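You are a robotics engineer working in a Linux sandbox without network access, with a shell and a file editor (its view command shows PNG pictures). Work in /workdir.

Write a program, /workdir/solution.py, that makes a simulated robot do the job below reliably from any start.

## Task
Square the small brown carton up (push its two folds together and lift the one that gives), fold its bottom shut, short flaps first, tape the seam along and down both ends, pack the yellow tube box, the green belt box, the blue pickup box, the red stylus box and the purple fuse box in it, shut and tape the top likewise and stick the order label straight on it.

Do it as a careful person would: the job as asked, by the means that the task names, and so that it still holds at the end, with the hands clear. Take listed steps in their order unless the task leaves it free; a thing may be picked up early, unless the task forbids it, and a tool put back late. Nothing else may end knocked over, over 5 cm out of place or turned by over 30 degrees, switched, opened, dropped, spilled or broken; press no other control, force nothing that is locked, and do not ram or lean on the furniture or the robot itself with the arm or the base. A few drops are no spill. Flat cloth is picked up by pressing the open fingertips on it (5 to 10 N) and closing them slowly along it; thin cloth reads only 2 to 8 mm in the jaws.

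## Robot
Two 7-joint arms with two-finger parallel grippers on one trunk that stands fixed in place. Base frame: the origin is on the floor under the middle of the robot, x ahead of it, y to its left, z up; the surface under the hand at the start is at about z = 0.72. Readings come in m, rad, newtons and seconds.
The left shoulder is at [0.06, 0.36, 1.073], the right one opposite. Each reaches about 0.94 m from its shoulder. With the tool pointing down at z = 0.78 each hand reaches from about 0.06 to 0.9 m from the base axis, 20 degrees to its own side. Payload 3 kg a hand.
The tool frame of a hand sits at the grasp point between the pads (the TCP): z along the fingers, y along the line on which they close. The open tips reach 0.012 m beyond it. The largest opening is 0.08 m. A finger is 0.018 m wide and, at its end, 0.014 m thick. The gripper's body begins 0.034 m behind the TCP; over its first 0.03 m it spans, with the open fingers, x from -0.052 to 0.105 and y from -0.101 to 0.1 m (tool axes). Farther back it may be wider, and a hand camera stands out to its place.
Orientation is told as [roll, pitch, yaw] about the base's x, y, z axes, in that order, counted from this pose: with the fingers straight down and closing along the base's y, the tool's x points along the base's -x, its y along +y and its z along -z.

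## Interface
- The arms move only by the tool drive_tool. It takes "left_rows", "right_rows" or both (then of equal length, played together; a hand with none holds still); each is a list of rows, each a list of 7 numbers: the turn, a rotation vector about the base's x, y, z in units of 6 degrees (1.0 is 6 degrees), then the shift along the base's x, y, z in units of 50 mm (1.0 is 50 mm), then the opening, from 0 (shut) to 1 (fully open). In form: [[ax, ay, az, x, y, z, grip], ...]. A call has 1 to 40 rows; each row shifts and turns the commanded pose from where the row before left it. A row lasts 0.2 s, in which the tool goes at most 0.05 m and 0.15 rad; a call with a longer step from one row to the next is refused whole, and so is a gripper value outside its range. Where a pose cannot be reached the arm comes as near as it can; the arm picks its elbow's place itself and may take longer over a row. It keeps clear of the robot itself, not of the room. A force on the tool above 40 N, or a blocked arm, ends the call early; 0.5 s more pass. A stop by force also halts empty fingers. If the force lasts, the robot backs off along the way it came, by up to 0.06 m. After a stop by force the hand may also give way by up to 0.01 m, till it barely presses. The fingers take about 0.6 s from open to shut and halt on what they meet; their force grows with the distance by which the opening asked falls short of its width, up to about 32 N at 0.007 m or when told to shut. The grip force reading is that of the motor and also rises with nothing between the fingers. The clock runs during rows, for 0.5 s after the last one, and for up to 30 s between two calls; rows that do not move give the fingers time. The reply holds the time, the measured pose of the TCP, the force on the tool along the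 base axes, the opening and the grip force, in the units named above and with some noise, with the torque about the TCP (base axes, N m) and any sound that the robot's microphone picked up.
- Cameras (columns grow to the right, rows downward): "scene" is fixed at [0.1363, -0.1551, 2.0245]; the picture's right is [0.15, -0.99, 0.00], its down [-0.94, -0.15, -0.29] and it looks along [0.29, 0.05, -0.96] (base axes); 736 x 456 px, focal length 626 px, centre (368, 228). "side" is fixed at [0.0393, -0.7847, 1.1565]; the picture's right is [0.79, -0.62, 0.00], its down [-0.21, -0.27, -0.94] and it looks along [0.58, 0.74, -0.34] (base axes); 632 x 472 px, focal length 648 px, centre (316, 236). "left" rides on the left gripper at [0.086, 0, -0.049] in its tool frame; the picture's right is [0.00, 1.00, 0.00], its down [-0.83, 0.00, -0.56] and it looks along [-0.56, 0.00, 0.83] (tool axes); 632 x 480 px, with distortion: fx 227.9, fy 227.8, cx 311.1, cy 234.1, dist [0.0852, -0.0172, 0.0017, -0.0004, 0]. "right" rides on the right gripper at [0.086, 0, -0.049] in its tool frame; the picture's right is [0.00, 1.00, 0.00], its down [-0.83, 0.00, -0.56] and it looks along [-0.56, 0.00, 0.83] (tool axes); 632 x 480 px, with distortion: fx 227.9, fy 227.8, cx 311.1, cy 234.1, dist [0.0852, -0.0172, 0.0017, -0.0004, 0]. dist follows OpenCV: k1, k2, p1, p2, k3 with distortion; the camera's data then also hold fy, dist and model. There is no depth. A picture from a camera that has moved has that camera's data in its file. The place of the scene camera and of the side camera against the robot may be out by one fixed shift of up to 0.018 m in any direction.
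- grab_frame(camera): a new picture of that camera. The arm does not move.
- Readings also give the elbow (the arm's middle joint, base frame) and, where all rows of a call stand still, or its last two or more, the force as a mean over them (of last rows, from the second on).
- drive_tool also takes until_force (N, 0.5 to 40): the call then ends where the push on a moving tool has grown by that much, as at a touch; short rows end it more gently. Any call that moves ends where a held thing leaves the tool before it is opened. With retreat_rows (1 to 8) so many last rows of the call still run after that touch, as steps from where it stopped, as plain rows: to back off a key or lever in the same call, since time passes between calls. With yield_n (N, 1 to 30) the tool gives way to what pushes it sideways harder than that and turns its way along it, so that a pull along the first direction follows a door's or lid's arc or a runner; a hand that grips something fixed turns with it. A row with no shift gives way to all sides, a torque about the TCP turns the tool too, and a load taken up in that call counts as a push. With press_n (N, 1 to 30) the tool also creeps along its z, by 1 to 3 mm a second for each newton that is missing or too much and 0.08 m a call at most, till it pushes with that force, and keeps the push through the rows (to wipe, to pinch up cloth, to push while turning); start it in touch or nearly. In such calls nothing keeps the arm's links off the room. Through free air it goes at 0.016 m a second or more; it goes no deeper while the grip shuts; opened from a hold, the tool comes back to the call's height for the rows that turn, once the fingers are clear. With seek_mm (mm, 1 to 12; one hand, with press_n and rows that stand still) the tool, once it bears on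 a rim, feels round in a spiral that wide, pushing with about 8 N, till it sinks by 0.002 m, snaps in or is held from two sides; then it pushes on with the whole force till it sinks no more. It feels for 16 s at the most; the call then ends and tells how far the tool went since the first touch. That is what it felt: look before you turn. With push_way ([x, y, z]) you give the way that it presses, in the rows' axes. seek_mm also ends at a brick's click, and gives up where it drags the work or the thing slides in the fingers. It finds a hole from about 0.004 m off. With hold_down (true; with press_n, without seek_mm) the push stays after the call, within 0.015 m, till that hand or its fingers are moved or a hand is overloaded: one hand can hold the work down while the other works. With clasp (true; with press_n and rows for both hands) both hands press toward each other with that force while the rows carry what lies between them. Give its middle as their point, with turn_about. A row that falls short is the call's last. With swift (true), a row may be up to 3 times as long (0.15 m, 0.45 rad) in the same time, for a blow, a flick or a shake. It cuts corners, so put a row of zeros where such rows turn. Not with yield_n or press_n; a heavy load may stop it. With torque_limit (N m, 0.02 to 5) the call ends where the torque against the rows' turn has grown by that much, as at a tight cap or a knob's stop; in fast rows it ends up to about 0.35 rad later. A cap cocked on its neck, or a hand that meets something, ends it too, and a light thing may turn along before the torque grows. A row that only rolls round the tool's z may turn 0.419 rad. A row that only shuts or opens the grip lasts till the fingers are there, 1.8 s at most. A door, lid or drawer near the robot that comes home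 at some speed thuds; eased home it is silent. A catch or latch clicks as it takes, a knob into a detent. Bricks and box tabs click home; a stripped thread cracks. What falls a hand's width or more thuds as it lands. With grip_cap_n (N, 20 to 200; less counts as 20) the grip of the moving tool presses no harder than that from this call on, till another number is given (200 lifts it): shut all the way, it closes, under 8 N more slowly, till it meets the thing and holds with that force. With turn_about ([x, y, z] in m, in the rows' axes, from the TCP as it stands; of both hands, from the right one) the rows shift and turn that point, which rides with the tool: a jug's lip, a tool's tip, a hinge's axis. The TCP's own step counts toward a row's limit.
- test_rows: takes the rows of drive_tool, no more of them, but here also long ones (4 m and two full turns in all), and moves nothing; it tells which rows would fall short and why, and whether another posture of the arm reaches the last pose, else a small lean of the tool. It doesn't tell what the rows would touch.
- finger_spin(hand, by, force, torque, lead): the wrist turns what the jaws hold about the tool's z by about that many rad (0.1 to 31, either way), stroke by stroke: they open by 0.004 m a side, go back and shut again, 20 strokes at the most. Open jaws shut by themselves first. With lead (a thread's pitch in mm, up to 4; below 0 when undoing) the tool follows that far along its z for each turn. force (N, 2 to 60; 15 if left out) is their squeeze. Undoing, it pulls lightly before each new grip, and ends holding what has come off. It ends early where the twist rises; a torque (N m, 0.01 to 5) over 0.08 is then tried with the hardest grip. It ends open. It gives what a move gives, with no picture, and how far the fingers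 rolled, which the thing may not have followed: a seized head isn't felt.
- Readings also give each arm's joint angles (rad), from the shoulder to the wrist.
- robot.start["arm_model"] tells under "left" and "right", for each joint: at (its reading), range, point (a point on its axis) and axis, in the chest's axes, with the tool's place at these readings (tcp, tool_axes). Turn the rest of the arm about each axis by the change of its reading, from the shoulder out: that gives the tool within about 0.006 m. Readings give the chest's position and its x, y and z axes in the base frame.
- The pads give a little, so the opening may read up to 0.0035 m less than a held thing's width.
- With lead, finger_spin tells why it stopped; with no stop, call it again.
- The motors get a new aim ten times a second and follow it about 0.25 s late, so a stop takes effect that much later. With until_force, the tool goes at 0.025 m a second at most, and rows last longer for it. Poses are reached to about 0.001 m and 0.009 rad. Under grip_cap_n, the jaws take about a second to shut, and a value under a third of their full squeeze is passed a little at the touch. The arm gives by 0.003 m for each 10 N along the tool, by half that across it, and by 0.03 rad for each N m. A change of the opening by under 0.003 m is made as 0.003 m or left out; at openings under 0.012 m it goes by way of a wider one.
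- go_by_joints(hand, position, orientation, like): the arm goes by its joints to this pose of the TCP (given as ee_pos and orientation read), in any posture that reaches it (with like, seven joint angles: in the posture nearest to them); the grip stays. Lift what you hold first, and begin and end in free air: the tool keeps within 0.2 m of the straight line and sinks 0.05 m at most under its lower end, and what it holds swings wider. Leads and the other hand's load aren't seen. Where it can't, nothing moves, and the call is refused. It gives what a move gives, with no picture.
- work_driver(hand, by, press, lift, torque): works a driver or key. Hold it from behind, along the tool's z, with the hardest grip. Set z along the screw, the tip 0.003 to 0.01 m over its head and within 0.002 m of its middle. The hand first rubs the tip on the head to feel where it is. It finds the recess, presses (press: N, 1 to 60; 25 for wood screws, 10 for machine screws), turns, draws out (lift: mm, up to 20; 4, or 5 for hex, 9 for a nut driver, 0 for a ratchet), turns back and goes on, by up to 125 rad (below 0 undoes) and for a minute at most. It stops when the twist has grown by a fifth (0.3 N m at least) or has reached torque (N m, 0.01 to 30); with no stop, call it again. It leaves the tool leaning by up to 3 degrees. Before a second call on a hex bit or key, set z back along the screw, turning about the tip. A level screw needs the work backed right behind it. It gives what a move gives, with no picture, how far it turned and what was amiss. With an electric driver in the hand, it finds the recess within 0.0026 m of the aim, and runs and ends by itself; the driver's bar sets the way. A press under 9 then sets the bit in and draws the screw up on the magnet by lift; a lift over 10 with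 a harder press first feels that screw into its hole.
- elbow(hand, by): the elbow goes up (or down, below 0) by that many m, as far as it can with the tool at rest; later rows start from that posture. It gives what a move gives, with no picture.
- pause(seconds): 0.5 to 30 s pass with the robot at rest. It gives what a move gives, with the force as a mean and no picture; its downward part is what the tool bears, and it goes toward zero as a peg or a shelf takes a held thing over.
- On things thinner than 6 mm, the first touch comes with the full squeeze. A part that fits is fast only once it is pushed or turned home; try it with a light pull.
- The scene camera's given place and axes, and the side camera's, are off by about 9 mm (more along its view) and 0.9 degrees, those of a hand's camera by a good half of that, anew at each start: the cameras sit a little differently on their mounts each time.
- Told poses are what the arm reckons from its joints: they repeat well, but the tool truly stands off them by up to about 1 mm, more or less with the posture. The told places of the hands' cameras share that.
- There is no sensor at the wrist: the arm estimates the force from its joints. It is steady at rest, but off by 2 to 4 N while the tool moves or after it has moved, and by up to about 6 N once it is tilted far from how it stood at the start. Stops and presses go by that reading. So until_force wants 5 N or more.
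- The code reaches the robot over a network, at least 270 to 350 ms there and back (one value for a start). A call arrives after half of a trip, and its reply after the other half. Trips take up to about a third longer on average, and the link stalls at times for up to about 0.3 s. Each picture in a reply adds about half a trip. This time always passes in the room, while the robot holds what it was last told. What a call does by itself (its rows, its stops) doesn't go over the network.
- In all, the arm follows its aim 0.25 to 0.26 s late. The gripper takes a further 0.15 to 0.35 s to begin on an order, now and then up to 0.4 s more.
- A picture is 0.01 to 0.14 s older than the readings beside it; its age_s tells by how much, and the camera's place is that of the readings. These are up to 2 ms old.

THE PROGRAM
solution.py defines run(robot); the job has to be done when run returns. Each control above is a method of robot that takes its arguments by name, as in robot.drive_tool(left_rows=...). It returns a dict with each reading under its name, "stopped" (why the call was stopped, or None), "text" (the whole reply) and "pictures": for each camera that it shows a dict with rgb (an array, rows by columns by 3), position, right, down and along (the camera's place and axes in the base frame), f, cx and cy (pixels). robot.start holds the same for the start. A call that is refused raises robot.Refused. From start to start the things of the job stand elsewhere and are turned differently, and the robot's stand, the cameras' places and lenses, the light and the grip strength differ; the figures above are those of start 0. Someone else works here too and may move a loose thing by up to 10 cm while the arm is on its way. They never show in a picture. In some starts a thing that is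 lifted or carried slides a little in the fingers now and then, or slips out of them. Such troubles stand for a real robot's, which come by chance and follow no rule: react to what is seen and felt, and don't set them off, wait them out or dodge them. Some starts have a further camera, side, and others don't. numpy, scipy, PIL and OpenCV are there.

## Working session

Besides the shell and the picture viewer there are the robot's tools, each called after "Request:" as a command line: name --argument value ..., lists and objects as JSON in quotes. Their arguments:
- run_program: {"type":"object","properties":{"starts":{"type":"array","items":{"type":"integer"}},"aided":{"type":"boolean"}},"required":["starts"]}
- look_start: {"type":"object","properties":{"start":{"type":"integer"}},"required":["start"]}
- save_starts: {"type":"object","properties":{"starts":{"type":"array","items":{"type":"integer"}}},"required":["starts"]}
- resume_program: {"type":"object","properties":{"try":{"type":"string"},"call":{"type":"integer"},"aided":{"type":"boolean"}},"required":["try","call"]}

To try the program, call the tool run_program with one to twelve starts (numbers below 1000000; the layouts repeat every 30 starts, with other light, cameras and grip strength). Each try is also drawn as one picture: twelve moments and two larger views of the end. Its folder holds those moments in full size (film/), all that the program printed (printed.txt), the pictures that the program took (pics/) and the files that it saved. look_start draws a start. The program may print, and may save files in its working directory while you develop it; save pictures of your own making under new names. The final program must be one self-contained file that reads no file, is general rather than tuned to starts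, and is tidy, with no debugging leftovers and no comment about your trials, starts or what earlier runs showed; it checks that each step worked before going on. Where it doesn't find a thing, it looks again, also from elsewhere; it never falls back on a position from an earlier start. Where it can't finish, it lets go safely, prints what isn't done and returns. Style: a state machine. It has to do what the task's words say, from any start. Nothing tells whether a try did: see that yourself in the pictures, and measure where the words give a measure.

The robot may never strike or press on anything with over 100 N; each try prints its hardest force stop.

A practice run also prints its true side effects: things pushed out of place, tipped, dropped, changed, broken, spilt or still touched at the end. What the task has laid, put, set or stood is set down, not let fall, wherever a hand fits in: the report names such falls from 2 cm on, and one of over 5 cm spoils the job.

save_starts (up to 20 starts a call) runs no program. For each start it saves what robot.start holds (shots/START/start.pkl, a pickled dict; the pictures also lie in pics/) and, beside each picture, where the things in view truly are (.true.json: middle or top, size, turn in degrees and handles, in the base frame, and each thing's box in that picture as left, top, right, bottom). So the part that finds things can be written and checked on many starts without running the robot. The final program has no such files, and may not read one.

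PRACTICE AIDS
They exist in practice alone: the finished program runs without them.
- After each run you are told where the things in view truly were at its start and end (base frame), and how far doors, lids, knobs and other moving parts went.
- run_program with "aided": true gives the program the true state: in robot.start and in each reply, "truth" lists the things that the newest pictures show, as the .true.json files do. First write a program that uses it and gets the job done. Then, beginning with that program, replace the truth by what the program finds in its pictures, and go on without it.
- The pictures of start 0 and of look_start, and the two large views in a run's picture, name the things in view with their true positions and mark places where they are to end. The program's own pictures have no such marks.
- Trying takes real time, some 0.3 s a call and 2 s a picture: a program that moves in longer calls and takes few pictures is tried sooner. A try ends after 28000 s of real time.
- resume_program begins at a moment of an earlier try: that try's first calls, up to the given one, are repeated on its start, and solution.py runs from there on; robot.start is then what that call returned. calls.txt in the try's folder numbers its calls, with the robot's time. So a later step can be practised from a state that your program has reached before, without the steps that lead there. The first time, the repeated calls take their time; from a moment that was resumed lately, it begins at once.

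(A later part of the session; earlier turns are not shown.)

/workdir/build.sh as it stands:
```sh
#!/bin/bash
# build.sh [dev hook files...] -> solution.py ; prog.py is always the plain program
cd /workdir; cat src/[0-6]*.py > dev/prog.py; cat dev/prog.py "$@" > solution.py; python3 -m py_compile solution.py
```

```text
truly, parts that move: small brown carton back top flap turns from 90 (shut) to 0 (open) degrees: 0 at the start, -101.2 to 90.3 on the way, 90.3 at the end; small brown carton back wall turns from 90 (shut) to 0 (open) degrees: 178 at the start, 55.2 to 178 on the way, 92.8 at the end; small brown carton front top flap turns from 90 (shut) to 0 (open) degrees: 0 at the start, -101 to 90.4 on the way, 90.3 at the end; small brown carton left top flap turns from 90 (shut) to 0 (open) degrees: 0 at the start, 0 to 90.7 on the way, 90 at the end; small brown carton back bottom flap turns from 90 (shut) to 0 (open) degrees: 0 at the start, -1.5 to 90.3 on the way, 90 at the end; small brown carton left wall turns from 90 (shut) to 0 (open) degrees: 2 at the start, 2 to 124.8 on the way, 87.2 at the end; small brown carton left bottom flap turns from 90 (shut) to 0 (open) degrees: 0 at the start, 0 to 90.3 on the way, 89.7 at the end; small brown carton front bottom flap turns from 90 (shut) to 0 (open) degrees: 0 at the start, 0 to 90.4 on the way, 90.1 at the end
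The carton is packed, taped and labelled.

start 3006: the program ran to its end; ended at 199 s after 58 calls; force stops 4, the hardest at 40 N; side effects: none; picture: runs/095_start3006/film.png
truly, at the start (base frame, m): small brown carton middle [0.635, -0.082, 0.732], turned -90.0 degrees; yellow tube box middle [0.854, 0.085, 0.742], turned 112.0 degrees; small brown carton inside top [0.598, -0.083, 0.801], turned -90.0 degrees; green belt box middle [0.705, 0.105, 0.741], turned -90.0 degrees; blue pickup box middle [0.819, 0.2, 0.745], turned 20.0 degrees; red stylus box middle [0.62, 0.07, 0.743], turned -90.0 degrees; purple fuse box middle [0.554, 0.093, 0.741], turned 40.0 degrees; order label middle [0.723, -0.408, 0.805], turned -90.0 degrees; small brown carton back bottom flap middle [0.557, -0.217, 0.74], turned to 0.0 degrees (shut 90.0, open 0.0); small brown carton back wall middle [0.635, -0.217, 0.74], turned to 178.0 degrees (shut 90.0, open 0.0); small brown carton front bottom flap middle [0.557, -0.082, 0.732], turned to 0.0 degrees (shut 90.0, open 0.0); packing job board middle [0.66, -0.2, 0.725], turned -90.0 degrees; small brown carton left bottom flap middle [0.561, -0.05, 0.738], turned to 0.0 degrees (shut 90.0, open 0.0); small brown carton back top flap middle [0.713, -0.217, 0.74], turned to 0.0 degrees (shut 90.0, open 0.0); small brown carton left wall middle [0.635, -0.05, 0.738], turned to 2.0 degrees (shut 90.0, open 0.0); small brown carton front top flap middle [0.713, -0.082, 0.732], turned to 0.0 degrees (shut 90.0, open 0.0)
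truly, at the end (base frame, m): small brown carton middle [0.634, -0.058, 0.732], turned -90.0 degrees; yellow tube box middle [0.854, 0.085, 0.742], turned 111.0 degrees; small brown carton inside top [0.596, -0.058, 0.801], turned -90.0 degrees; green belt box middle [0.705, 0.105, 0.741], turned -90.0 degrees; blue pickup box middle [0.819, 0.2, 0.745], turned 20.0 degrees; red stylus box middle [0.621, 0.07, 0.743], turned -90.0 degrees; purple fuse box middle [0.554, 0.093, 0.741], turned 40.0 degrees; order label middle [0.723, -0.408, 0.805], turned -90.0 degrees; small brown carton back wall middle [0.635, -0.177, 0.799], turned to 152.0 degrees (shut 90.0, open 0.0); small brown carton back top flap middle [0.712, -0.176, 0.799], turned to 0.1 degrees (shut 90.0, open 0.0); small brown carton back bottom flap middle [0.557, -0.177, 0.799], turned to 0.0 degrees (shut 90.0, open 0.0); small brown carton left wall middle [0.633, -0.016, 0.767], turned to 28.0 degrees (shut 90.0, open 0.0); small brown carton right wall middle [0.635, -0.218, 0.764], turned to 28.0 degrees (shut 90.0, open 0.0); small brown carton left top flap middle [0.707, -0.016, 0.767], turned to 0.1 degrees (shut 90.0, open 0.0); small brown carton left bottom flap middle [0.559, -0.017, 0.767], turned to 0.0 degrees (shut 90.0, open 0.0); small brown carton right top flap middle [0.709, -0.217, 0.764], turned to 1.1 degrees (shut 90.0, open 0.0)
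truly, parts that move: small brown carton back bottom flap turns from 90 (shut) to 0 (open) degrees: 0 at the start, 0 to 0 on the way, 0 at the end; small brown carton back wall turns from 90 (shut) to 0 (open) degrees: 178 at the start, 134.2 to 178 on the way, 152 at the end; small brown carton front bottom flap turns from 90 (shut) to 0 (open) degrees: 0 at the start, 0 to 0.3 on the way, 0.3 at the end; small brown carton left bottom flap turns from 90 (shut) to 0 (open) degrees: 0 at the start, 0 to 0 on the way, 0 at the end; small brown carton back top flap turns from 90 (shut) to 0 (open) degrees: 0 at the start, 0 to 0.1 on the way, 0.1 at the end; small brown carton left wall turns from 90 (shut) to 0 (open) degrees: 2 at the start, 2 to 45.8 on the way, 28 at the end; small brown carton front top flap turns from 90 (shut) to 0 (open) degrees: 0 at the start, 0 to 0 on the way, 0 at the end; small brown carton left top flap turns from 90 (shut) to 0 (open) degrees: 0 at the start, 0 to 0.1 on the way, 0.1 at the end
In 'square': stopped in row 28 (right hand): the force on the tool passed its limit at 40 N (the readings are from after the stop); the commanded pose is now the measured one
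In 'square': stopped in row 26 (left hand): the force on the tool passed its limit at 40 N (the readings are from after the stop); the commanded pose is now the measured one
In 'square': stopped in row 27 (left hand): the force on the tool passed its limit at 40 N (the readings are from after the stop); the commanded pose is now the measured one
In 'square': stopped in row 26 (left hand): the force on the tool passed its limit at 40 N (the readings are from after the stop); the commanded pose is now the measured one
Giving up: 'square' did not succeed.
Not done: square the carton up; fold its bottom shut; tape its bottom; pack the boxes; fold its top shut; tape its top; put the tape gun back; stick the label on.

start 3009: the program ran to its end; ended at 669 s after 252 calls; force stops 0; side effects: none; picture: runs/095_start3009/film.png
truly, at the start (base frame, m): small brown carton middle [0.535, -0.082, 0.732], turned -90.0 degrees; yellow tube box middle [0.685, 0.105, 0.747], turned -90.0 degrees; small brown carton inside top [0.498, -0.083, 0.801], turned -90.0 degrees; green belt box middle [0.767, 0.079, 0.736], turned 135.0 degrees; blue pickup box middle [0.504, 0.203, 0.744], turned -12.0 degrees; red stylus box middle [0.691, -0.089, 0.743], turned -75.0 degrees; purple fuse box middle [0.44, 0.105, 0.741], turned -90.0 degrees; order label middle [0.623, -0.408, 0.805], turned -90.0 degrees; label feeder middle [0.661, -0.408, 0.767], turned -90.0 degrees; small brown carton back top flap middle [0.613, -0.217, 0.74], turned to 0.0 degrees (shut 90.0, open 0.0); small brown carton right top flap middle [0.609, -0.25, 0.734], turned to -0.0 degrees (shut 90.0, open 0.0); small brown carton right wall middle [0.535, -0.25, 0.734], turned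 to 2.0 degrees (shut 90.0, open 0.0); small brown carton back wall middle [0.535, -0.217, 0.74], turned to 178.0 degrees (shut 90.0, open 0.0); carton leaflet middle [0.833, -0.2, 0.853], turned -90.0 degrees; packing job board middle [0.56, -0.2, 0.725], turned -90.0 degrees; small brown carton right bottom flap middle [0.461, -0.25, 0.734], turned to -0.0 degrees (shut 90.0, open 0.0)
truly, at the end (base frame, m): small brown carton middle [0.533, -0.186, 0.775], turned -161.0 degrees; yellow tube box middle [0.55, -0.1, 0.754], turned 19.0 degrees; small brown carton inside top [0.51, -0.12, 0.738], turned -161.0 degrees; green belt box middle [0.551, -0.1, 0.782], turned -160.0 degrees; blue pickup box middle [0.453, -0.136, 0.754], turned -72.0 degrees; red stylus box middle [0.501, -0.137, 0.746], turned -72.0 degrees; purple fuse box middle [0.453, -0.137, 0.782], turned -162.0 degrees; order label middle [0.495, -0.089, 0.82], turned -71.0 degrees; small brown carton back top flap middle [0.493, -0.09, 0.818], turned to 90.3 degrees (shut 90.0, open 0.0); small brown carton front top flap middle [0.522, -0.153, 0.818], turned to 90.3 degrees (shut 90.0, open 0.0); small brown carton back wall middle [0.481, -0.057, 0.775], turned to 92.8 degrees (shut 90.0, open 0.0); small brown carton right top flap middle [0.443, -0.142, 0.814], turned to 90.0 degrees (shut 90.0, open 0.0); small brown carton left top flap middle [0.571, -0.101, 0.814], turned to 89.9 degrees (shut 90.0, open 0.0); packing job board middle [0.56, -0.2, 0.725], turned -90.0 degrees; small brown carton left wall middle [0.603, -0.088, 0.775], turned to 87.2 degrees (shut 90.0, open 0.0); small brown carton right wall middle [0.411, -0.155, 0.775], turned to 87.2 degrees (shut 90.0, open 0.0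)
truly, parts that move: small brown carton back top flap turns from 90 (shut) to 0 (open) degrees: 0 at the start, -100.4 to 90.3 on the way, 90.3 at the end; small brown carton right top flap turns from 90 (shut) to 0 (open) degrees: -0 at the start, -0 to 90 on the way, 90 at the end; small brown carton right wall turns from 90 (shut) to 0 (open) degrees: 2 at the start, 2 to 118.4 on the way, 87.2 at the end; small brown carton back wall turns from 90 (shut) to 0 (open) degrees: 178 at the start, 61.6 to 178 on the way, 92.8 at the end; small brown carton right bottom flap turns from 90 (shut) to 0 (open) degrees: -0 at the start, -0 to 90 on the way, 89.7 at the end; small brown carton back bottom flap turns from 90 (shut) to 0 (open) degrees: 0 at the start, -1.5 to 90.3 on the way, 90 at the end; small brown carton left bottom flap turns from 90 (shut) to 0 (open) degrees: 0 at the start, 0 to 90 on the way, 89.7 at the end; small brown carton left wall turns from 90 (shut) to 0 (open) degrees: 2 at the start, 2 to 118.4 on the way, 87.2 at the end
In 'clear': stopped in row 10 (left hand): the held thing left the tool; the commanded pose is now the measured one
The carton is packed, taped and labelled.

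start 3013: the program ran to its end; ended at 700 s after 269 calls; force stops 0; side effects: none; picture: runs/095_start3013/film.png
truly, at the start (base frame, m): small brown carton middle [0.585, 0.018, 0.732], turned -90.0 degrees; yellow tube box middle [0.735, 0.205, 0.747], turned -90.0 degrees; small brown carton inside top [0.548, 0.017, 0.801], turned -90.0 degrees; green belt box middle [0.655, 0.205, 0.741], turned -90.0 degrees; blue pickup box middle [0.433, 0.165, 0.745], turned 136.0 degrees; red stylus box middle [0.815, 0.149, 0.733], turned -68.0 degrees; purple fuse box middle [0.512, 0.171, 0.741], turned -99.0 degrees; order label middle [0.673, -0.308, 0.805], turned -90.0 degrees; label feeder middle [0.711, -0.308, 0.767], turned -90.0 degrees; small brown carton back top flap middle [0.663, -0.117, 0.74], turned to 0.0 degrees (shut 90.0, open 0.0); small brown carton back wall middle [0.585, -0.117, 0.74], turned to 178.0 degrees (shut 90.0, open 0.0); red tape gun middle [0.611, -0.435, 0.759], turned 180.0 degrees; small brown carton right bottom flap middle [0.511, -0.15, 0.734], turned to -0.0 degrees (shut 90.0, open 0.0); packing job board middle [0.61, -0.1, 0.725], turned -90.0 degrees; small brown carton back bottom flap middle [0.507, -0.117, 0.74], turned to 0.0 degrees (shut 90.0, open 0.0); small brown carton left wall middle [0.585, 0.05, 0.738], turned to 2.0 degrees (shut 90.0, open 0.0)
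truly, at the end (base frame, m): small brown carton middle [0.566, -0.087, 0.775], turned -170.0 degrees; yellow tube box middle [0.595, -0.003, 0.754], turned 10.0 degrees; small brown carton inside top [0.554, -0.018, 0.738], turned -170.0 degrees; green belt box middle [0.595, -0.003, 0.782], turned 10.0 degrees; blue pickup box middle [0.493, -0.025, 0.754], turned 99.0 degrees; red stylus box middle [0.538, -0.034, 0.746], turned 100.0 degrees; purple fuse box middle [0.494, -0.025, 0.782], turned -170.0 degrees; order label middle [0.544, 0.014, 0.82], turned -79.0 degrees; small brown carton front top flap middle [0.56, -0.053, 0.818], turned to 90.3 degrees (shut 90.0, open 0.0); small brown carton back top flap middle [0.541, 0.015, 0.818], turned to 90.3 degrees (shut 90.0, open 0.0); small brown carton back wall middle [0.535, 0.048, 0.775], turned to 92.8 degrees (shut 90.0, open 0.0); small brown carton left top flap middle [0.617, -0.008, 0.814], turned to 90.0 degrees (shut 90.0, open 0.0); small brown carton right top flap middle [0.484, -0.03, 0.814], turned to 90.0 degrees (shut 90.0, open 0.0); packing job board middle [0.61, -0.1, 0.725], turned -90.0 degrees; small brown carton left wall middle [0.651, 0.0, 0.775], turned to 87.2 degrees (shut 90.0, open 0.0); small brown carton right wall middle [0.45, -0.037, 0.775], turned to 87.2 degrees (shut 90.0, open 0.0)
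truly, parts that move: small brown carton back top flap turns from 90 (shut) to 0 (open) degrees: 0 at the start, -100.4 to 90.3 on the way, 90.3 at the end; small brown carton back wall turns from 90 (shut) to 0 (open) degrees: 178 at the start, 56 to 178 on the way, 92.8 at the end; small brown carton right bottom flap turns from 90 (shut) to 0 (open) degrees: -0 at the start, -0 to 90.1 on the way, 89.7 at the end; small brown carton back bottom flap turns from 90 (shut) to 0 (open) degrees: 0 at the start, -1.5 to 90.3 on the way, 90 at the end; small brown carton left wall turns from 90 (shut) to 0 (open) degrees: 2 at the start, 2 to 124 on the way, 87.2 at the end; small brown carton left bottom flap turns from 90 (shut) to 0 (open) degrees: 0 at the start, 0 to 90.2 on the way, 89.7 at the end; small brown carton front bottom flap turns from 90 (shut) to 0 (open) degrees: 0 at the start, 0 to 90.4 on the way, 90.1 at the end; small brown carton left top flap turns from 90 (shut) to 0 (open) degrees: 0 at the start, 0 to 90.2 on the way, 90 at the end
The carton is packed, taped and labelled.

start 3017: the program ran to its end; ended at 674 s after 248 calls; force stops 0; side effects: none; picture: runs/095_start3017/film.png
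truly, at the start (base frame, m): small brown carton middle [0.533, 0.059, 0.732], turned -90.0 degrees; yellow tube box middle [0.764, 0.254, 0.737], turned 95.0 degrees; small brown carton inside top [0.496, 0.059, 0.801], turned -90.0 degrees; green belt box middle [0.602, 0.246, 0.741], turned -90.0 degrees; blue pickup box middle [0.517, 0.291, 0.747], turned -90.0 degrees; red stylus box middle [0.518, 0.211, 0.743], turned -90.0 degrees; purple fuse box middle [0.449, 0.233, 0.741], turned -73.0 degrees; order label middle [0.621, -0.267, 0.805], turned -90.0 degrees; small brown carton back wall middle [0.533, -0.076, 0.74], turned to 178.0 degrees (shut 90.0, open 0.0); small brown carton back top flap middle [0.611, -0.076, 0.74], turned to 0.0 degrees (shut 90.0, open 0.0); small brown carton back bottom flap middle [0.456, -0.076, 0.74], turned to 0.0 degrees (shut 90.0, open 0.0); packing job board middle [0.558, -0.059, 0.725], turned -90.0 degrees; label feeder middle [0.659, -0.266, 0.767], turned -90.0 degrees; small brown carton front top flap middle [0.61, 0.059, 0.732], turned to 0.0 degrees (shut 90.0, open 0.0); small brown carton left wall middle [0.533, 0.091, 0.738], turned to 2.0 degrees (shut 90.0, open 0.0); small brown carton front bottom flap middle [0.455, 0.059, 0.732], turned to 0.0 degrees (shut 90.0, open 0.0)
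truly, at the end (base frame, m): small brown carton middle [0.531, -0.055, 0.775], turned -159.0 degrees; yellow tube box middle [0.546, 0.033, 0.754], turned -158.0 degrees; small brown carton inside top [0.506, 0.01, 0.738], turned -159.0 degrees; green belt box middle [0.544, 0.033, 0.782], turned 21.0 degrees; blue pickup box middle [0.448, -0.01, 0.754], turned -160.0 degrees; red stylus box middle [0.493, -0.01, 0.746], turned 111.0 degrees; purple fuse box middle [0.448, -0.01, 0.782], turned -159.0 degrees; order label middle [0.49, 0.042, 0.82], turned -68.0 degrees; small brown carton back top flap middle [0.487, 0.04, 0.818], turned to 90.3 degrees (shut 90.0, open 0.0); small brown carton front top flap middle [0.519, -0.023, 0.818], turned to 90.3 degrees (shut 90.0, open 0.0); small brown carton back wall middle [0.475, 0.072, 0.775], turned to 92.9 degrees (shut 90.0, open 0.0); small brown carton left top flap middle [0.566, 0.032, 0.814], turned to 89.9 degrees (shut 90.0, open 0.0); small brown carton right top flap middle [0.44, -0.015, 0.814], turned to 90.0 degrees (shut 90.0, open 0.0); packing job board middle [0.558, -0.059, 0.725], turned -90.0 degrees; small brown carton right wall middle [0.408, -0.029, 0.775], turned to 87.1 degrees (shut 90.0, open 0.0); small brown carton left wall middle [0.598, 0.046, 0.775], turned to 87.1 degrees (shut 90.0, open 0.0)
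truly, parts that move: small brown carton back wall turns from 90 (shut) to 0 (open) degrees: 178 at the start, 55.9 to 178 on the way, 92.9 at the end; small brown carton back top flap turns from 90 (shut) to 0 (open) degrees: 0 at the start, -101 to 90.3 on the way, 90.3 at the end; small brown carton back bottom flap turns from 90 (shut) to 0 (open) degrees: 0 at the start, -1.5 to 90.3 on the way, 90 at the end; small brown carton front top flap turns from 90 (shut) to 0 (open) degrees: 0 at the start, -100.6 to 90.4 on the way, 90.3 at the end; small brown carton left wall turns from 90 (shut) to 0 (open) degrees: 2 at the start, 2 to 124.1 on the way, 87.1 at the end; small brown carton front bottom flap turns from 90 (shut) to 0 (open) degrees: 0 at the start, 0 to 90.4 on the way, 90.1 at the end; small brown carton left bottom flap turns from 90 (shut) to 0 (open) degrees: 0 at the start, 0 to 90.2 on the way, 89.7 at the end; small brown carton left top flap turns from 90 (shut) to 0 (open) degrees: 0 at the start, 0 to 90 on the way, 89.9 at the end
The carton is packed, taped and labelled.

start 3020: the program ran to its end; ended at 682 s after 248 calls; force stops 0; side effects: none; picture: runs/095_start3020/film.png
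truly, at the start (base frame, m): small brown carton middle [0.485, 0.118, 0.732], turned -90.0 degrees; yellow tube box middle [0.635, 0.305, 0.747], turned -90.0 degrees; small brown carton inside top [0.448, 0.117, 0.801], turned -90.0 degrees; green belt box middle [0.555, 0.305, 0.741], turned -90.0 degrees; blue pickup box middle [0.47, 0.35, 0.747], turned -90.0 degrees; red stylus box middle [0.47, 0.27, 0.743], turned -90.0 degrees; purple fuse box middle [0.39, 0.305, 0.741], turned -90.0 degrees; order label middle [0.573, -0.208, 0.805], turned -90.0 degrees; small brown carton back wall middle [0.485, -0.017, 0.74], turned to 178.0 degrees (shut 90.0, open 0.0); small brown carton back top flap middle [0.563, -0.017, 0.74], turned to 0.0 degrees (shut 90.0, open 0.0); packing job board middle [0.51, 0.0, 0.725], turned -90.0 degrees; small brown carton back bottom flap middle [0.407, -0.017, 0.74], turned to 0.0 degrees (shut 90.0, open 0.0); label feeder middle [0.611, -0.208, 0.767], turned -90.0 degrees; small brown carton front top flap middle [0.563, 0.118, 0.732], turned to 0.0 degrees (shut 90.0, open 0.0); carton leaflet middle [0.783, 0.0, 0.853], turned -90.0 degrees; small brown carton left wall middle [0.485, 0.15, 0.738], turned to 2.0 degrees (shut 90.0, open 0.0)
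truly, at the end (base frame, m): small brown carton middle [0.495, -0.027, 0.775], turned -150.0 degrees; yellow tube box middle [0.494, 0.061, 0.754], turned 30.0 degrees; small brown carton inside top [0.46, 0.033, 0.738], turned -150.0 degrees; green belt box middle [0.495, 0.062, 0.782], turned 30.0 degrees; blue pickup box middle [0.403, 0.004, 0.754], turned -151.0 degrees; red stylus box middle [0.451, 0.011, 0.746], turned 122.0 degrees; purple fuse box middle [0.402, 0.006, 0.782], turned -151.0 degrees; order label middle [0.441, 0.067, 0.82], turned -59.0 degrees; small brown carton back top flap middle [0.437, 0.061, 0.818], turned to 90.3 degrees (shut 90.0, open 0.0); small brown carton front top flap middle [0.477, 0.003, 0.818], turned to 90.3 degrees (shut 90.0, open 0.0); small brown carton back wall middle [0.42, 0.09, 0.775], turned to 92.6 degrees (shut 90.0, open 0.0); small brown carton right top flap middle [0.398, -0.001, 0.814], turned to 90.0 degrees (shut 90.0, open 0.0); small brown carton left top flap middle [0.516, 0.065, 0.814], turned to 90.0 degrees (shut 90.0, open 0.0); label feeder middle [0.611, -0.208, 0.767], turned -90.0 degrees; small brown carton left wall middle [0.545, 0.083, 0.775], turned to 87.4 degrees (shut 90.0, open 0.0); small brown carton right wall middle [0.369, -0.019, 0.775], turned to 87.4 degrees (shut 90.0, open 0.0)
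truly, parts that move: small brown carton back wall turns from 90 (shut) to 0 (open) degrees: 178 at the start, 54.7 to 178 on the way, 92.6 at the end; small brown carton back top flap turns from 90 (shut) to 0 (open) degrees: 0 at the start, -100.8 to 90.4 on the way, 90.3 at the end; small brown carton back bottom flap turns from 90 (shut) to 0 (open) degrees: 0 at the start, -1.5 to 90.3 on the way, 90 at the end; small brown carton front top flap turns from 90 (shut) to 0 (open) degrees: 0 at the start, -100.6 to 90.4 on the way, 90.3 at the end; small brown carton left wall turns from 90 (shut) to 0 (open) degrees: 2 at the start, 2 to 125.3 on the way, 87.4 at the end; small brown carton left bottom flap turns from 90 (shut) to 0 (open) degrees: 0 at the start, 0 to 90.5 on the way, 89.7 at the end; small brown carton front bottom flap turns from 90 (shut) to 0 (open) degrees: 0 at the start, 0 to 90.4 on the way, 90.1 at the end; small brown carton left top flap turns from 90 (shut) to 0 (open) degrees: 0 at the start, 0 to 90.3 on the way, 90 at the end
The carton is packed, taped and labelled.

start 3025: the program ran to its end; ended at 720 s after 274 calls; force stops 0; side effects: none; picture: runs/095_start3025/film.png
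truly, at the start (base frame, m): small brown carton middle [0.435, 0.018, 0.732], turned -90.0 degrees; yellow tube box middle [0.585, 0.205, 0.747], turned -90.0 degrees; small brown carton inside top [0.398, 0.017, 0.801], turned -90.0 degrees; green belt box middle [0.505, 0.205, 0.741], turned -90.0 degrees; blue pickup box middle [0.42, 0.25, 0.747], turned -90.0 degrees; red stylus box middle [0.42, 0.17, 0.743], turned -90.0 degrees; purple fuse box middle [0.34, 0.205, 0.741], turned -90.0 degrees; order label middle [0.523, -0.308, 0.805], turned -90.0 degrees; carton leaflet middle [0.733, -0.1, 0.853], turned -90.0 degrees; small brown carton back top flap middle [0.513, -0.117, 0.74], turned to 0.0 degrees (shut 90.0, open 0.0); label feeder middle [0.561, -0.308, 0.767], turned -90.0 degrees; small brown carton front top flap middle [0.513, 0.018, 0.732], turned to 0.0 degrees (shut 90.0, open 0.0); packing job board middle [0.46, -0.1, 0.725], turned -90.0 degrees; small brown carton back wall middle [0.435, -0.117, 0.74], turned to 178.0 degrees (shut 90.0, open 0.0); small brown carton left top flap middle [0.509, 0.05, 0.738], turned to 0.0 degrees (shut 90.0, open 0.0); small brown carton left wall middle [0.435, 0.05, 0.738], turned to 2.0 degrees (shut 90.0, open 0.0)
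truly, at the end (base frame, m): small brown carton middle [0.441, -0.072, 0.775], turned -145.0 degrees; yellow tube box middle [0.436, 0.018, 0.754], turned 35.0 degrees; small brown carton inside top [0.401, -0.015, 0.738], turned -145.0 degrees; green belt box middle [0.435, 0.017, 0.782], turned 35.0 degrees; blue pickup box middle [0.349, -0.05, 0.754], turned -145.0 degrees; red stylus box middle [0.396, -0.037, 0.746], turned 125.0 degrees; purple fuse box middle [0.348, -0.049, 0.782], turned -145.0 degrees; order label middle [0.382, 0.014, 0.82], turned -55.0 degrees; small brown carton back top flap middle [0.376, 0.01, 0.818], turned to 90.3 degrees (shut 90.0, open 0.0); small brown carton front top flap middle [0.421, -0.044, 0.818], turned to 90.3 degrees (shut 90.0, open 0.0); small brown carton back wall middle [0.357, 0.038, 0.775], turned to 92.6 degrees (shut 90.0, open 0.0); small brown carton left top flap middle [0.455, 0.021, 0.814], turned to 90.0 degrees (shut 90.0, open 0.0); small brown carton right top flap middle [0.343, -0.054, 0.814], turned to 90.0 degrees (shut 90.0, open 0.0); packing job board middle [0.46, -0.1, 0.725], turned -90.0 degrees; small brown carton left wall middle [0.482, 0.042, 0.775], turned to 87.4 degrees (shut 90.0, open 0.0); small brown carton right wall middle [0.315, -0.075, 0.775], turned to 87.4 degrees (shut 90.0, open 0.0)
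truly, parts that move: small brown carton back top flap turns from 90 (shut) to 0 (open) degrees: 0 at the start, -100.8 to 90.3 on the way, 90.3 at the end; small brown carton front top flap turns from 90 (shut) to 0 (open) degrees: 0 at the start, -100.9 to 90.4 on the way, 90.3 at the end; small brown carton back wall turns from 90 (shut) to 0 (open) degrees: 178 at the start, 56 to 178 on the way, 92.6 at the end; small brown carton left top flap turns from 90 (shut) to 0 (open) degrees: 0 at the start, 0 to 91.7 on the way, 90 at the end; small brown carton left wall turns from 90 (shut) to 0 (open) degrees: 2 at the start, 2 to 124 on the way, 87.4 at the end; small brown carton left bottom flap turns from 90 (shut) to 0 (open) degrees: 0 at the start, 0 to 91 on the way, 89.7 at the end; small brown carton front bottom flap turns from 90 (shut) to 0 (open) degrees: 0 at the start, 0 to 90.4 on the way, 90.1 at the end; small brown carton right wall turns from 90 (shut) to 0 (open) degrees: 2 at the start, 2 to 124 on the way, 87.4 at the end
In 'pack': the blue pickup box is not between the fingers
The carton is packed, taped and labelled.

start 3028: the program ran to its end; ended at 264 s after 76 calls; force stops 2, the hardest at 40 N; side effects: none; picture: runs/095_start3028/film.png
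truly, at the start (base frame, m): small brown carton middle [0.635, -0.032, 0.732], turned -90.0 degrees; yellow tube box middle [0.785, 0.155, 0.747], turned -90.0 degrees; small brown carton inside top [0.598, -0.033, 0.801], turned -90.0 degrees; green belt box middle [0.863, 0.125, 0.736], turned -25.0 degrees; blue pickup box middle [0.507, 0.206, 0.747], turned 81.0 degrees; red stylus box middle [0.8, -0.042, 0.743], turned -170.0 degrees; purple fuse box middle [0.533, 0.119, 0.741], turned -109.0 degrees; order label middle [0.723, -0.358, 0.805], turned -90.0 degrees; small brown carton back bottom flap middle [0.557, -0.167, 0.74], turned to 0.0 degrees (shut 90.0, open 0.0); small brown carton back wall middle [0.635, -0.167, 0.74], turned to 178.0 degrees (shut 90.0, open 0.0); packing job board middle [0.66, -0.15, 0.725], turned -90.0 degrees; small brown carton back top flap middle [0.713, -0.167, 0.74], turned to 0.0 degrees (shut 90.0, open 0.0); small brown carton front bottom flap middle [0.557, -0.032, 0.732], turned to 0.0 degrees (shut 90.0, open 0.0); label feeder middle [0.761, -0.358, 0.767], turned -90.0 degrees; red tape gun middle [0.661, -0.485, 0.759], turned 180.0 degrees; small brown carton left wall middle [0.635, 0.0, 0.738], turned to 2.0 degrees (shut 90.0, open 0.0)
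truly, at the end (base frame, m): small brown carton middle [0.64, -0.022, 0.732], turned -92.0 degrees; yellow tube box middle [0.785, 0.155, 0.747], turned -90.0 degrees; small brown carton inside top [0.603, -0.02, 0.801], turned -92.0 degrees; green belt box middle [0.863, 0.125, 0.736], turned -25.0 degrees; blue pickup box middle [0.507, 0.206, 0.747], turned 81.0 degrees; red stylus box middle [0.731, 0.309, 0.733], turned -90.0 degrees; purple fuse box middle [0.533, 0.119, 0.741], turned -110.0 degrees; order label middle [0.722, -0.36, 0.805], turned -89.0 degrees; small brown carton left wall middle [0.641, 0.019, 0.766], turned to 26.6 degrees (shut 90.0, open 0.0); small brown carton back wall middle [0.635, -0.142, 0.796], turned to 153.4 degrees (shut 90.0, open 0.0); small brown carton left bottom flap middle [0.568, 0.021, 0.766], turned to 0.0 degrees (shut 90.0, open 0.0); small brown carton left top flap middle [0.715, 0.016, 0.766], turned to 0.0 degrees (shut 90.0, open 0.0); small brown carton back bottom flap middle [0.558, -0.139, 0.796], turned to 0.1 degrees (shut 90.0, open 0.0); small brown carton back top flap middle [0.713, -0.145, 0.797], turned to -0.9 degrees (shut 90.0, open 0.0); small brown carton right wall middle [0.634, -0.183, 0.762], turned to 26.6 degrees (shut 90.0, open 0.0); small brown carton right top flap middle [0.708, -0.185, 0.763], turned to 0.9 degrees (shut 90.0, open 0.0)
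truly, parts that move: small brown carton back bottom flap turns from 90 (shut) to 0 (open) degrees: 0 at the start, 0 to 0.1 on the way, 0.1 at the end; small brown carton back wall turns from 90 (shut) to 0 (open) degrees: 178 at the start, 109.5 to 178 on the way, 153.4 at the end; small brown carton back top flap turns from 90 (shut) to 0 (open) degrees: 0 at the start, -1.2 to 0 on the way, -0.9 at the end; small brown carton front bottom flap turns from 90 (shut) to 0 (open) degrees: 0 at the start, 0 to 0.2 on the way, 0.1 at the end; small brown carton left wall turns from 90 (shut) to 0 (open) degrees: 2 at the start, 2 to 70.5 on the way, 26.6 at the end; small brown carton left bottom flap turns from 90 (shut) to 0 (open) degrees: 0 at the start, 0 to 0 on the way, 0 at the end; small brown carton left top flap turns from 90 (shut) to 0 (open) degrees: 0 at the start, 0 to 0 on the way, 0 at the end; small brown carton front top flap turns from 90 (shut) to 0 (open) degrees: 0 at the start, 0 to 0.6 on the way, 0.5 at the end
In 'square': stopped in row 39 (right hand): the force on the tool passed its limit at 40 N (the readings are from after the stop); the commanded pose is now the measured one
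In 'square': stopped in row 26 (right hand): the force on the tool passed its limit at 40 N (the readings are from after the stop); the commanded pose is now the measured one
Giving up: 'square' did not succeed.
Not done: square the carton up; fold its bottom shut; tape its bottom; pack the boxes; fold its top shut; tape its top; put the tape gun back; stick the label on.
```

```bash
cd /workdir; cp -r src src_095; cat runs/095_start3006/calls.txt | cut -c1-150 | sed -n 1,70p; ls runs/095_start3006/film
```

```text
1 1.7 s drive_tool
2 2.0 s grab_frame
3 2.5 s grab_frame
4 6.8 s drive_tool
5 7.2 s grab_frame
6 7.7 s grab_frame
7 11.2 s drive_tool
8 11.5 s grab_frame
9 12.1 s grab_frame
10 36.7 s drive_tool
11 43.0 s drive_tool
12 46.4 s drive_tool
13 49.1 s drive_tool
14 54.5 s drive_tool
15 56.0 s go_by_joints
16 56.3 s grab_frame
17 56.8 s grab_frame
18 63.5 s drive_tool
19 72.3 s drive_tool
20 81.0 s drive_tool
21 86.5 s drive_tool
22 88.0 s go_by_joints
23 88.4 s grab_frame
24 88.9 s grab_frame
25 99.8 s drive_tool
26 108.6 s drive_tool
27 116.5 s drive_tool
28 122.0 s drive_tool
29 123.1 s go_by_joints
30 127.3 s go_by_joints
31 127.7 s grab_frame
32 128.1 s grab_frame
33 138.2 s drive_tool
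34 141.9 s drive_tool
35 144.6 s drive_tool
36 149.8 s drive_tool
37 151.2 s go_by_joints
38 152.2 s go_by_joints
39 152.6 s grab_frame
40 153.1 s grab_frame
41 159.4 s drive_tool
42 162.7 s drive_tool
43 165.5 s drive_tool
44 170.9 s drive_tool
45 172.4 s go_by_joints
46 173.9 s go_by_joints
47 174.2 s grab_frame
48 174.7 s grab_frame
49 180.9 s drive_tool
50 184.3 s drive_tool
51 186.9 s drive_tool
52 192.3 s drive_tool
53 193.8 s go_by_joints
54 195.2 s go_by_joints
55 195.5 s grab_frame
56 195.9 s grab_frame
57 197.4 s drive_tool
58 198.7 s drive_tool
00_0s.png
01_12s.png
02_43s.png
03_54s.png
04_72s.png
05_86s.png
06_100s.png
07_117s.png
08_138s.png
09_159s.png
10_181s.png
11_199s.png
```

View /workdir/runs/095_start3006/film.png

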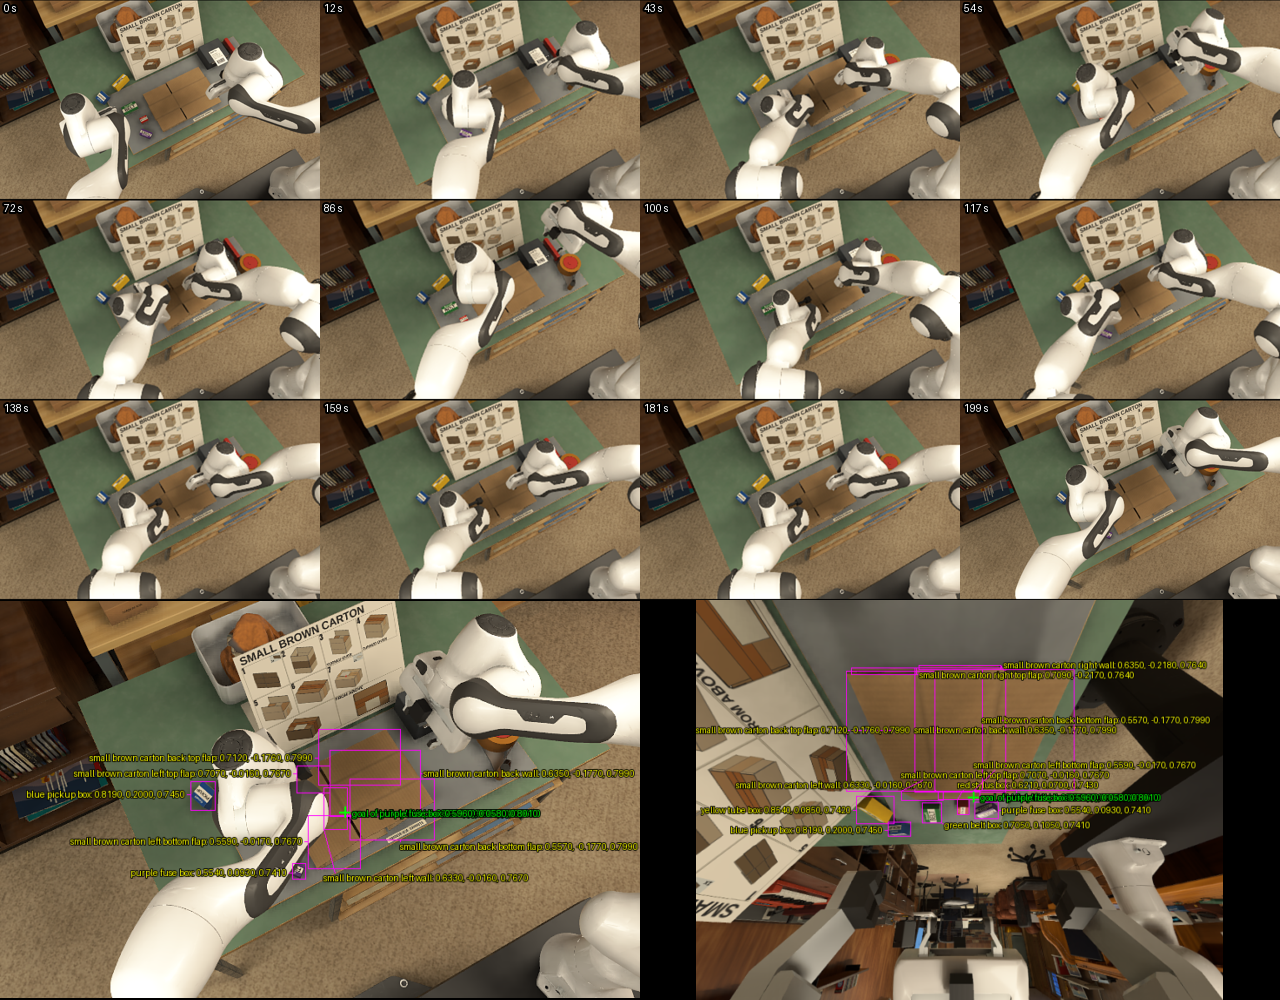

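```bash
cd /workdir; cat dev/h_log.py | head -120; cat dev/h_opt.py; ls dev
```

```text
# ---- dev: logging, state saving, resuming
import pickle as _pk, base64 as _b64, time as _time
_LOG=open('log.txt','w'); _JOINTS=open('joints.txt','w'); _SAVED=[]; _GRABS=[]; _TRUTH={}
def log(*a): print(*a,file=_LOG,flush=True)
def _flat(o):
    if isinstance(o,(Block,Carton,Pose)): return (type(o).__name__,{k:_flat(v) for k,v in vars(o).items()})
    if isinstance(o,dict): return {k:_flat(v) for k,v in o.items()}
    return o
def _unflat(o):
    if isinstance(o,tuple) and len(o)==2 and o[0] in ('Block','Carton','Pose'): return globals()[o[0]](**{k:_unflat(v) for k,v in o[1].items()})
    if isinstance(o,dict): return {k:_unflat(v) for k,v in o.items()}
    return o
def _angles(T):
    o=[]
    for t in T:
        n=t['name']
        if n=='small brown carton': o.insert(0,f"C{t['centre']}y{t['yaw']:.0f}t{t['tilt']}")
        elif 'now' in t and 'carton' in n: o.append(''.join(w[0] for w in n.split()[3:])+f"{t['now']:.0f}")
    return ' '.join(sorted(o)).replace(', ',',')
class Spy:
    def __init__(s,robot): s._r=robot; s.start=robot.start; s.Refused=robot.Refused; s.t=robot.start.get('t',0); s.n=0; s.job=None; s.state=''; s.grip=0; s.see(robot.start)
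    def see(s,r):
        for t in r.get('truth',[]): _TRUTH[t['name']]=dict(t,seen=s.n)
    def __getattr__(s,name):
        f=getattr(s._r,name)
        def call(**k):
            s.n+=1
            try: r=f(**k)
            except s.Refused as e: log('  #%d'%s.n,name,'REFUSED',e); raise
            s.t=r.get('t',s.t); s.see(r); s.grip=max(s.grip,r.get('right_grasp_force',0))
            if name=='grab_frame':
                j=s.job; _GRABS.append(dict(n=s.n,cam=k['camera'],state=s.state,t=s.t,truth=dict(_TRUTH),carton=_flat(j.carton),aim=_flat(j.arms.aim),packed=[n for n in ITEMS if n not in j.boxes],done=set(j.done)))
                _pk.dump(_GRABS,open('grabs.pkl','wb'))
            elif name=='test_rows':
                if 'fall short' in r['text']: log('  #%d'%s.n,'test:',r['text'][:150].replace('\n',' '))
            else:
                extra=[l[:170] for l in r['text'].split('\n') if l.startswith('heard') or 'reach' in l]
                _JOINTS.write('%d %s %s %s %s %s\n'%(s.n,s.state,*[np.round(r[h+k],2).tolist() for k in ('_joint angles','_elbow') for h in HANDS])); _JOINTS.flush()
                hs=[h for h in HANDS if h+'_rows' in k or k.get('hand')==h]
                log('  #%d t%.0f'%(s.n,s.t),name[:5],*[f"{h[0]}{r[h+'_ee_pos']}F{np.round(r[h+'_wrist_force']).astype(int).tolist()}w{r[h+'_gripper_width']}".replace(', ',',') for h in hs],r['stopped'] or '',*extra,_angles(r.get('truth',[])))
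            return r
        return call
_KEEP=('board','carton','boxes','done','gun_home','gun_slide','strips','inspected')
def _traced(name):
    f=getattr(Job,name)
    def g(self):
        spy=self.arms.robot; spy.state=name
        _SAVED.append(dict(n=spy.n,t=spy.t,state=name,aim=_flat(self.arms.aim),eyes=_flat({k:v for k,v in vars(self.eyes).items() if k in('mounts','casts')}),truth=dict(_TRUTH),**{k:_pk.loads(_pk.dumps(_flat(getattr(self,k)))) for k in _KEEP}))
        _pk.dump(_SAVED,open('states.pkl','wb'))
        c=self.carton
        log('[%d] %s t=%.0f'%(len(_SAVED)-1,name,spy.t),c and '%s %.3f %.3f y%.1f s%.0f %s'%(c.posture,c.x,c.y,c.yaw,c.skew,np.round(c.flaps).astype(int)))
        if name==STOP_AT[0] and (STOP_AT[1] is None or c.posture==STOP_AT[1]): raise SystemExit
        try: return f(self)
        except Trouble as e:
            log('  TROUBLE',e); _TROUBLES.append(e)
            if len(_TROUBLES)>MAX_TROUBLES:
                for cam in ('scene','left','right'): spy.grab_frame(camera=cam)
                print('stop at',name,e); raise SystemExit
            raise
    setattr(Job,name,g)
for _n in 'survey assess clear square stand fold_short fold_long tape inspect_tape tip_over set_upright spread pack label press_label inspect_label raise_flaps stow_gun pin inspect_flaps'.split():
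    if hasattr(Job,_n): _traced(_n)
_move0=Arms.move
def _move(self,left=None,right=None,**o):
    r=_move0(self,left,right,**o); j=self.robot.job; out=[]
    for h,p in zip(HANDS,(left,right)):
        if p:
            m,a=self.pose(h),self.aim[h]; out.append(h[0]+'e'+str(np.round((m.p-a.p)*1000,1).tolist())+str(np.round(np.degrees(rotvec(m.R@a.R.T)),1).tolist()))
    if j.gun_slide is not None and right:
        m=self.pose('right'); c=j.carton; d=m.p+m.R@(ROLLER+j.gun_slide)-c.point(); g=_TRUTH.get('red tape gun')
        out.append('roller l%.1f n%.1f u%.1f'%(d@c.left*1000,d@c.near*1000,d[2]*1000))
        F=vec(*self.reading['right_wrist_force']); out.append('Fn%.1f Fz%.1f Tz%.2f'%(F@c.near,F[2],vec(*self.reading['right_ft_torque'])@m.R[:,2])); G=self.reading['right_grasp_force']
        if g and g['seen']==self.robot.n: out.append('gun'+str(np.round((vec(*g['centre'])-m.p)@m.R*1000).astype(int).tolist()))
    log('  #%d ~'%self.robot.n,' '.join(out).replace(', ',','),'G%.0f'%self.reading['right_grasp_force'])
    return r
def _stepwise(self,left=None,right=None,**o):
    if self.robot.state not in STEPWISE or o: return _move(self,left,right,**o)
    for a,b in itertools.zip_longest(left or [],right or []):
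        if a or b: _move(self,a and [a],b and [b])
Arms.move=_stepwise; STEPWISE=()
STOP_AT=(None,None); MAX_TROUBLES=0; _TROUBLES=[]; RESUME=None
def run(robot):
    spy=Spy(robot); j=spy.job=Job(spy); first='survey'
    if RESUME:
        S=_pk.loads(_b64.b64decode(RESUME)); first=S['state']; spy.n=S['n']; j.arms.aim=_unflat(S['aim']); vars(j.eyes).update(_unflat(S['eyes']))
        for k,v in S['truth'].items(): _TRUTH.setdefault(k,v)
        for k in _KEEP: setattr(j,k,_unflat(S[k]))
        j.strips=Counter(j.strips)
        for n in S.get('packed',[]): j.boxes.pop(n,None)
    try: j.run(first)
    except SystemExit: pass
    log('END t=%.0f grip %s'%(spy.t,spy.grip))

STOP_AT=(None,None); MAX_TROUBLES=8
bk.py
body.py
cam.py
data.py
ed.py
h_cmp.py
h_l2.py
h_log.py
h_o2.py
h_o3.py
h_o4.py
h_opt.py
h_rehearse.py
h_resume.py
h_t1.py
h_t2.py
h_t3.py
h_t4.py
h_truth.py
h_turn.py
kin.py
lib.py
mk.sh
mock.py
near.py
near2.py
off.py
prog.py
resume.py
t_boxes.py
truth.py
v_box.py
v_box2.py
v_boxcol.py
v_bshow.py
v_cal.py
v_cart.py
v_chk.py
v_fev.py
v_frun.py
v_fset.py
v_g0.py
v_g1.py
v_gap.py
v_gun.py
v_hrun.py
v_hset.py
v_hshow.py
v_inh.py
v_red.py
v_show.py
v_shut.py
v_tape.py
v_tape0.py
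v_taped.py
vis.py
wdet.py
wsearch.py
wshow.py
```

```bash
cd /workdir; for d in runs/08[89]* runs/09[0-4]*; do [ -f $d/log.txt ] || continue; n=$(grep -c '\] square' $d/log.txt); if [ $n -gt 1 ]; then echo "== $d $n"; awk '/\] square/{p=1} /\] stand/{p=0} p' $d/log.txt | grep -v ' ~ ' | grep -E 'square|TROUBLE|#' | cut -c1-170 | head -8; fi; done 2>/dev/null | head -80
```

```text
== runs/088_start2008 3
[3] square t=56 lying 0.635 -0.100 y-0.1 s87 [0 0 0 0]
  #26 t63 drive l[0.6349,0.0821,0.7458]F[1,0,1]w0.0 r[0.6187,-0.2342,0.7587]F[0,0,2]w0.08  C[0.635,-0.032,0.732]y-90t0 bbf0 bw178 ltf0 lw2 rbf-0 rtf-0 rw2
  #27 t72 drive l[0.635,0.0016,0.7536]F[1,0,0]w0.0 r[0.6189,-0.2163,0.8749]F[0,-2,2]w0.08  C[0.637,-0.111,0.732]y-91t0 bbf0 btf0 bw110 lbf0 ltf0 lw70 rbf0 rw70
  #28 t81 drive l[0.6345,0.0678,0.9097]F[2,1,1]w0.0 r[0.6191,-0.1208,0.8709]F[0,0,0]w0.08  C[0.641,-0.011,0.732]y-92t0 bbf0 btf0 bw153 lw27 rbf-0 rtf-0 rw27
  #29 t83 drive l[0.6347,0.0677,0.9096]F[3,1,1]w0.0 r[0.6193,-0.1947,0.9331]F[0,0,0]w0.08  C[0.641,-0.011,0.732]y-92t0 bbf0 btf0 bw153 lbf0 ltf-0 lw27 rbf-0 rw27
  #30 t89 drive l[0.6343,0.0163,1.0727]F[2,2,0]w0.08 r[0.633,-0.2824,1.0729]F[1,0,0]w0.08  C[0.641,-0.011,0.732]y-92t0 bbf0 btf0 bw153 lbf0 ltf-0 lw27 rbf-0 rw27
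  #31 t91 go_by l[0.6353,0.016,1.072]F[2,0,0]w0.08  C[0.641,-0.011,0.732]y-92t0 bbf0 btf0 bw153 lbf0 ltf-0 lw27 rbf-0 rw27
[5] square t=91 lying 0.640 -0.070 y-1.7 s63 [0 0 0 0]
== runs/090_start2011 3
[1] square t=14 lying 0.635 0.050 y-0.0 s88 [0 0 0 0]
  #11 t33 drive l[0.6357,0.2323,0.7438]F[0,0,0]w0.0 r[0.6204,-0.0843,0.7558]F[2,0,1]w0.08  C[0.635,0.118,0.732]y-90t0 bbf0 bw178 ltf0 lw2 rbf-0 rtf-0 rw2
  #12 t38 drive l[0.6365,0.205,0.7446]F[-1,3,-2]w0.0 r[0.6218,-0.0843,0.8295]F[2,-1,1]w0.08 stopped in row 24 (right hand): the force on the tool passed its limit at 40 N
  TROUBLE stopped in row 24 (right hand): the force on the tool passed its limit at 40 N (the readings are from after the stop); the commanded pose is now the measured on
  #13 t42 drive l[0.6356,0.2035,1.0606]F[-1,-2,-1]w0.01  C[0.635,0.097,0.732]y-89t0 bbf0 btf0 bw169 rbf0 rtf0 rw11
  #14 t45 drive r[0.6221,-0.0829,1.06]F[2,2,0]w0.08  C[0.635,0.097,0.732]y-89t0 bbf0 btf0 bw169 ltf0 lw11 rbf0 rtf0 rw11
  #15 t51 drive l[0.6359,0.2005,0.98]F[-1,0,-2]w0.0796 r[0.6358,-0.0992,0.9799]F[2,1,0]w0.08  C[0.635,0.097,0.732]y-89t0 bbf0 btf0 bw169 ltf0 lw11 rbf0 rtf0 rw11
  #16 t53 go_by l[0.6355,0.2004,0.9801]F[-1,-1,-2]w0.0796  C[0.635,0.097,0.732]y-89t0 bbf0 btf0 bw169 ltf0 lw11 rbf0 rtf0 rw11
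== runs/090_start2012 2
[3] square t=66 lying 0.636 0.000 y0.3 s88 [0 0 0 0]
  #27 t73 drive l[0.636,0.1806,0.7436]F[2,1,2]w0.0 r[0.6217,-0.1373,0.756]F[-1,0,0]w0.0799  C[0.635,0.067,0.732]y-90t0 bbf0 bw178 ltf0 lw2 rbf-0 rtf-0 rw2
  #28 t80 drive l[0.6356,0.1437,0.7448]F[2,1,-2]w0.0 r[0.6231,-0.1371,0.8411]F[-2,-1,0]w0.0799 stopped in row 26 (right hand): the force on the tool passed its limit at 4
  TROUBLE stopped in row 26 (right hand): the force on the tool passed its limit at 40 N (the readings are from after the stop); the commanded pose is now the measured on
  #29 t83 drive l[0.6354,0.1416,1.0605]F[2,0,0]w0.0101  C[0.633,0.035,0.732]y-89t0 bbf0 btf-0 bw167 rbf0 rtf0 rw13
  #30 t86 drive r[0.6225,-0.1361,1.0594]F[-1,1,0]w0.0799  C[0.633,0.035,0.732]y-89t0 bbf0 btf-0 bw167 ltf0 lw13 rbf0 rtf0 rw13
  #31 t92 drive l[0.6352,0.1513,0.9811]F[2,-2,0]w0.0799 r[0.6365,-0.1502,0.9799]F[-2,0,-2]w0.0799  C[0.633,0.035,0.732]y-89t0 bbf0 btf-0 bw167 ltf0 lw13 rbf0 rtf0 rw13
  #32 t93 go_by l[0.6353,0.1506,0.9802]F[1,0,-1]w0.0799  C[0.633,0.035,0.732]y-89t0 bbf0 btf-0 bw167 ltf0 lw13 rbf0 rtf0 rw13
== runs/090_start2016 2
[1] square t=12 lying 0.635 -0.150 y-0.0 s88 [0 0 0 0]
  #10 t37 drive l[0.6344,0.032,0.7445]F[1,-1,1]w0.0 r[0.6191,-0.2852,0.7567]F[-1,0,1]w0.0801  C[0.635,-0.082,0.732]y-90t0 bbf0 bw178 lbf0 lw2 rbf-0 rtf-0 rw2
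  #11 t46 drive l[0.6345,-0.0509,0.7471]F[5,0,-6]w0.0 r[0.6201,-0.2717,0.8783]F[-2,-6,12]w0.0799  C[0.635,-0.166,0.738]y-90t3 bbf0 btf0 bw106 lbf0 ltf0 lw74 rbf-0 rw74
  #12 t54 drive l[0.6343,0.017,0.9082]F[3,-2,2]w0.0 r[0.619,-0.1567,0.8599]F[0,0,-1]w0.0801  C[0.636,-0.154,0.732]y-89t0 bbf0 btf0 bw142 fbf0 lbf0 ltf0 lw38
  #13 t58 drive l[0.6342,0.017,0.9082]F[4,-3,0]w0.0 r[0.62,-0.246,0.9312]F[-1,0,-1]w0.0801  C[0.636,-0.154,0.732]y-89t0 bbf0 btf0 bw142 ltf0 lw38 rbf0 rtf1 rw38
  #14 t63 drive l[0.635,-0.0336,1.0725]F[1,0,1]w0.0792 r[0.6361,-0.3329,1.0713]F[-2,2,-1]w0.0801  C[0.636,-0.154,0.732]y-89t0 bbf0 btf0 bw142 ltf0 lw38 rbf0 rtf1 rw38
  #15 t64 go_by l[0.6351,-0.0345,1.0718]F[4,-1,1]w0.0792  C[0.636,-0.154,0.732]y-89t0 bbf0 btf0 bw142 ltf0 lw38 rbf0 rtf1 rw38
[3] square t=64 lying 0.637 -0.207 y1.5 s52 [0 0 0 0]
```

```bash
cd /workdir; cat > dev/h_o2.py <<'E'

STOP_AT=('stand',None); MAX_TROUBLES=0; STEPWISE=('square',)
E
./build.sh dev/h_log.py dev/h_cmp.py dev/h_o2.py
```

```text
(no output)
```

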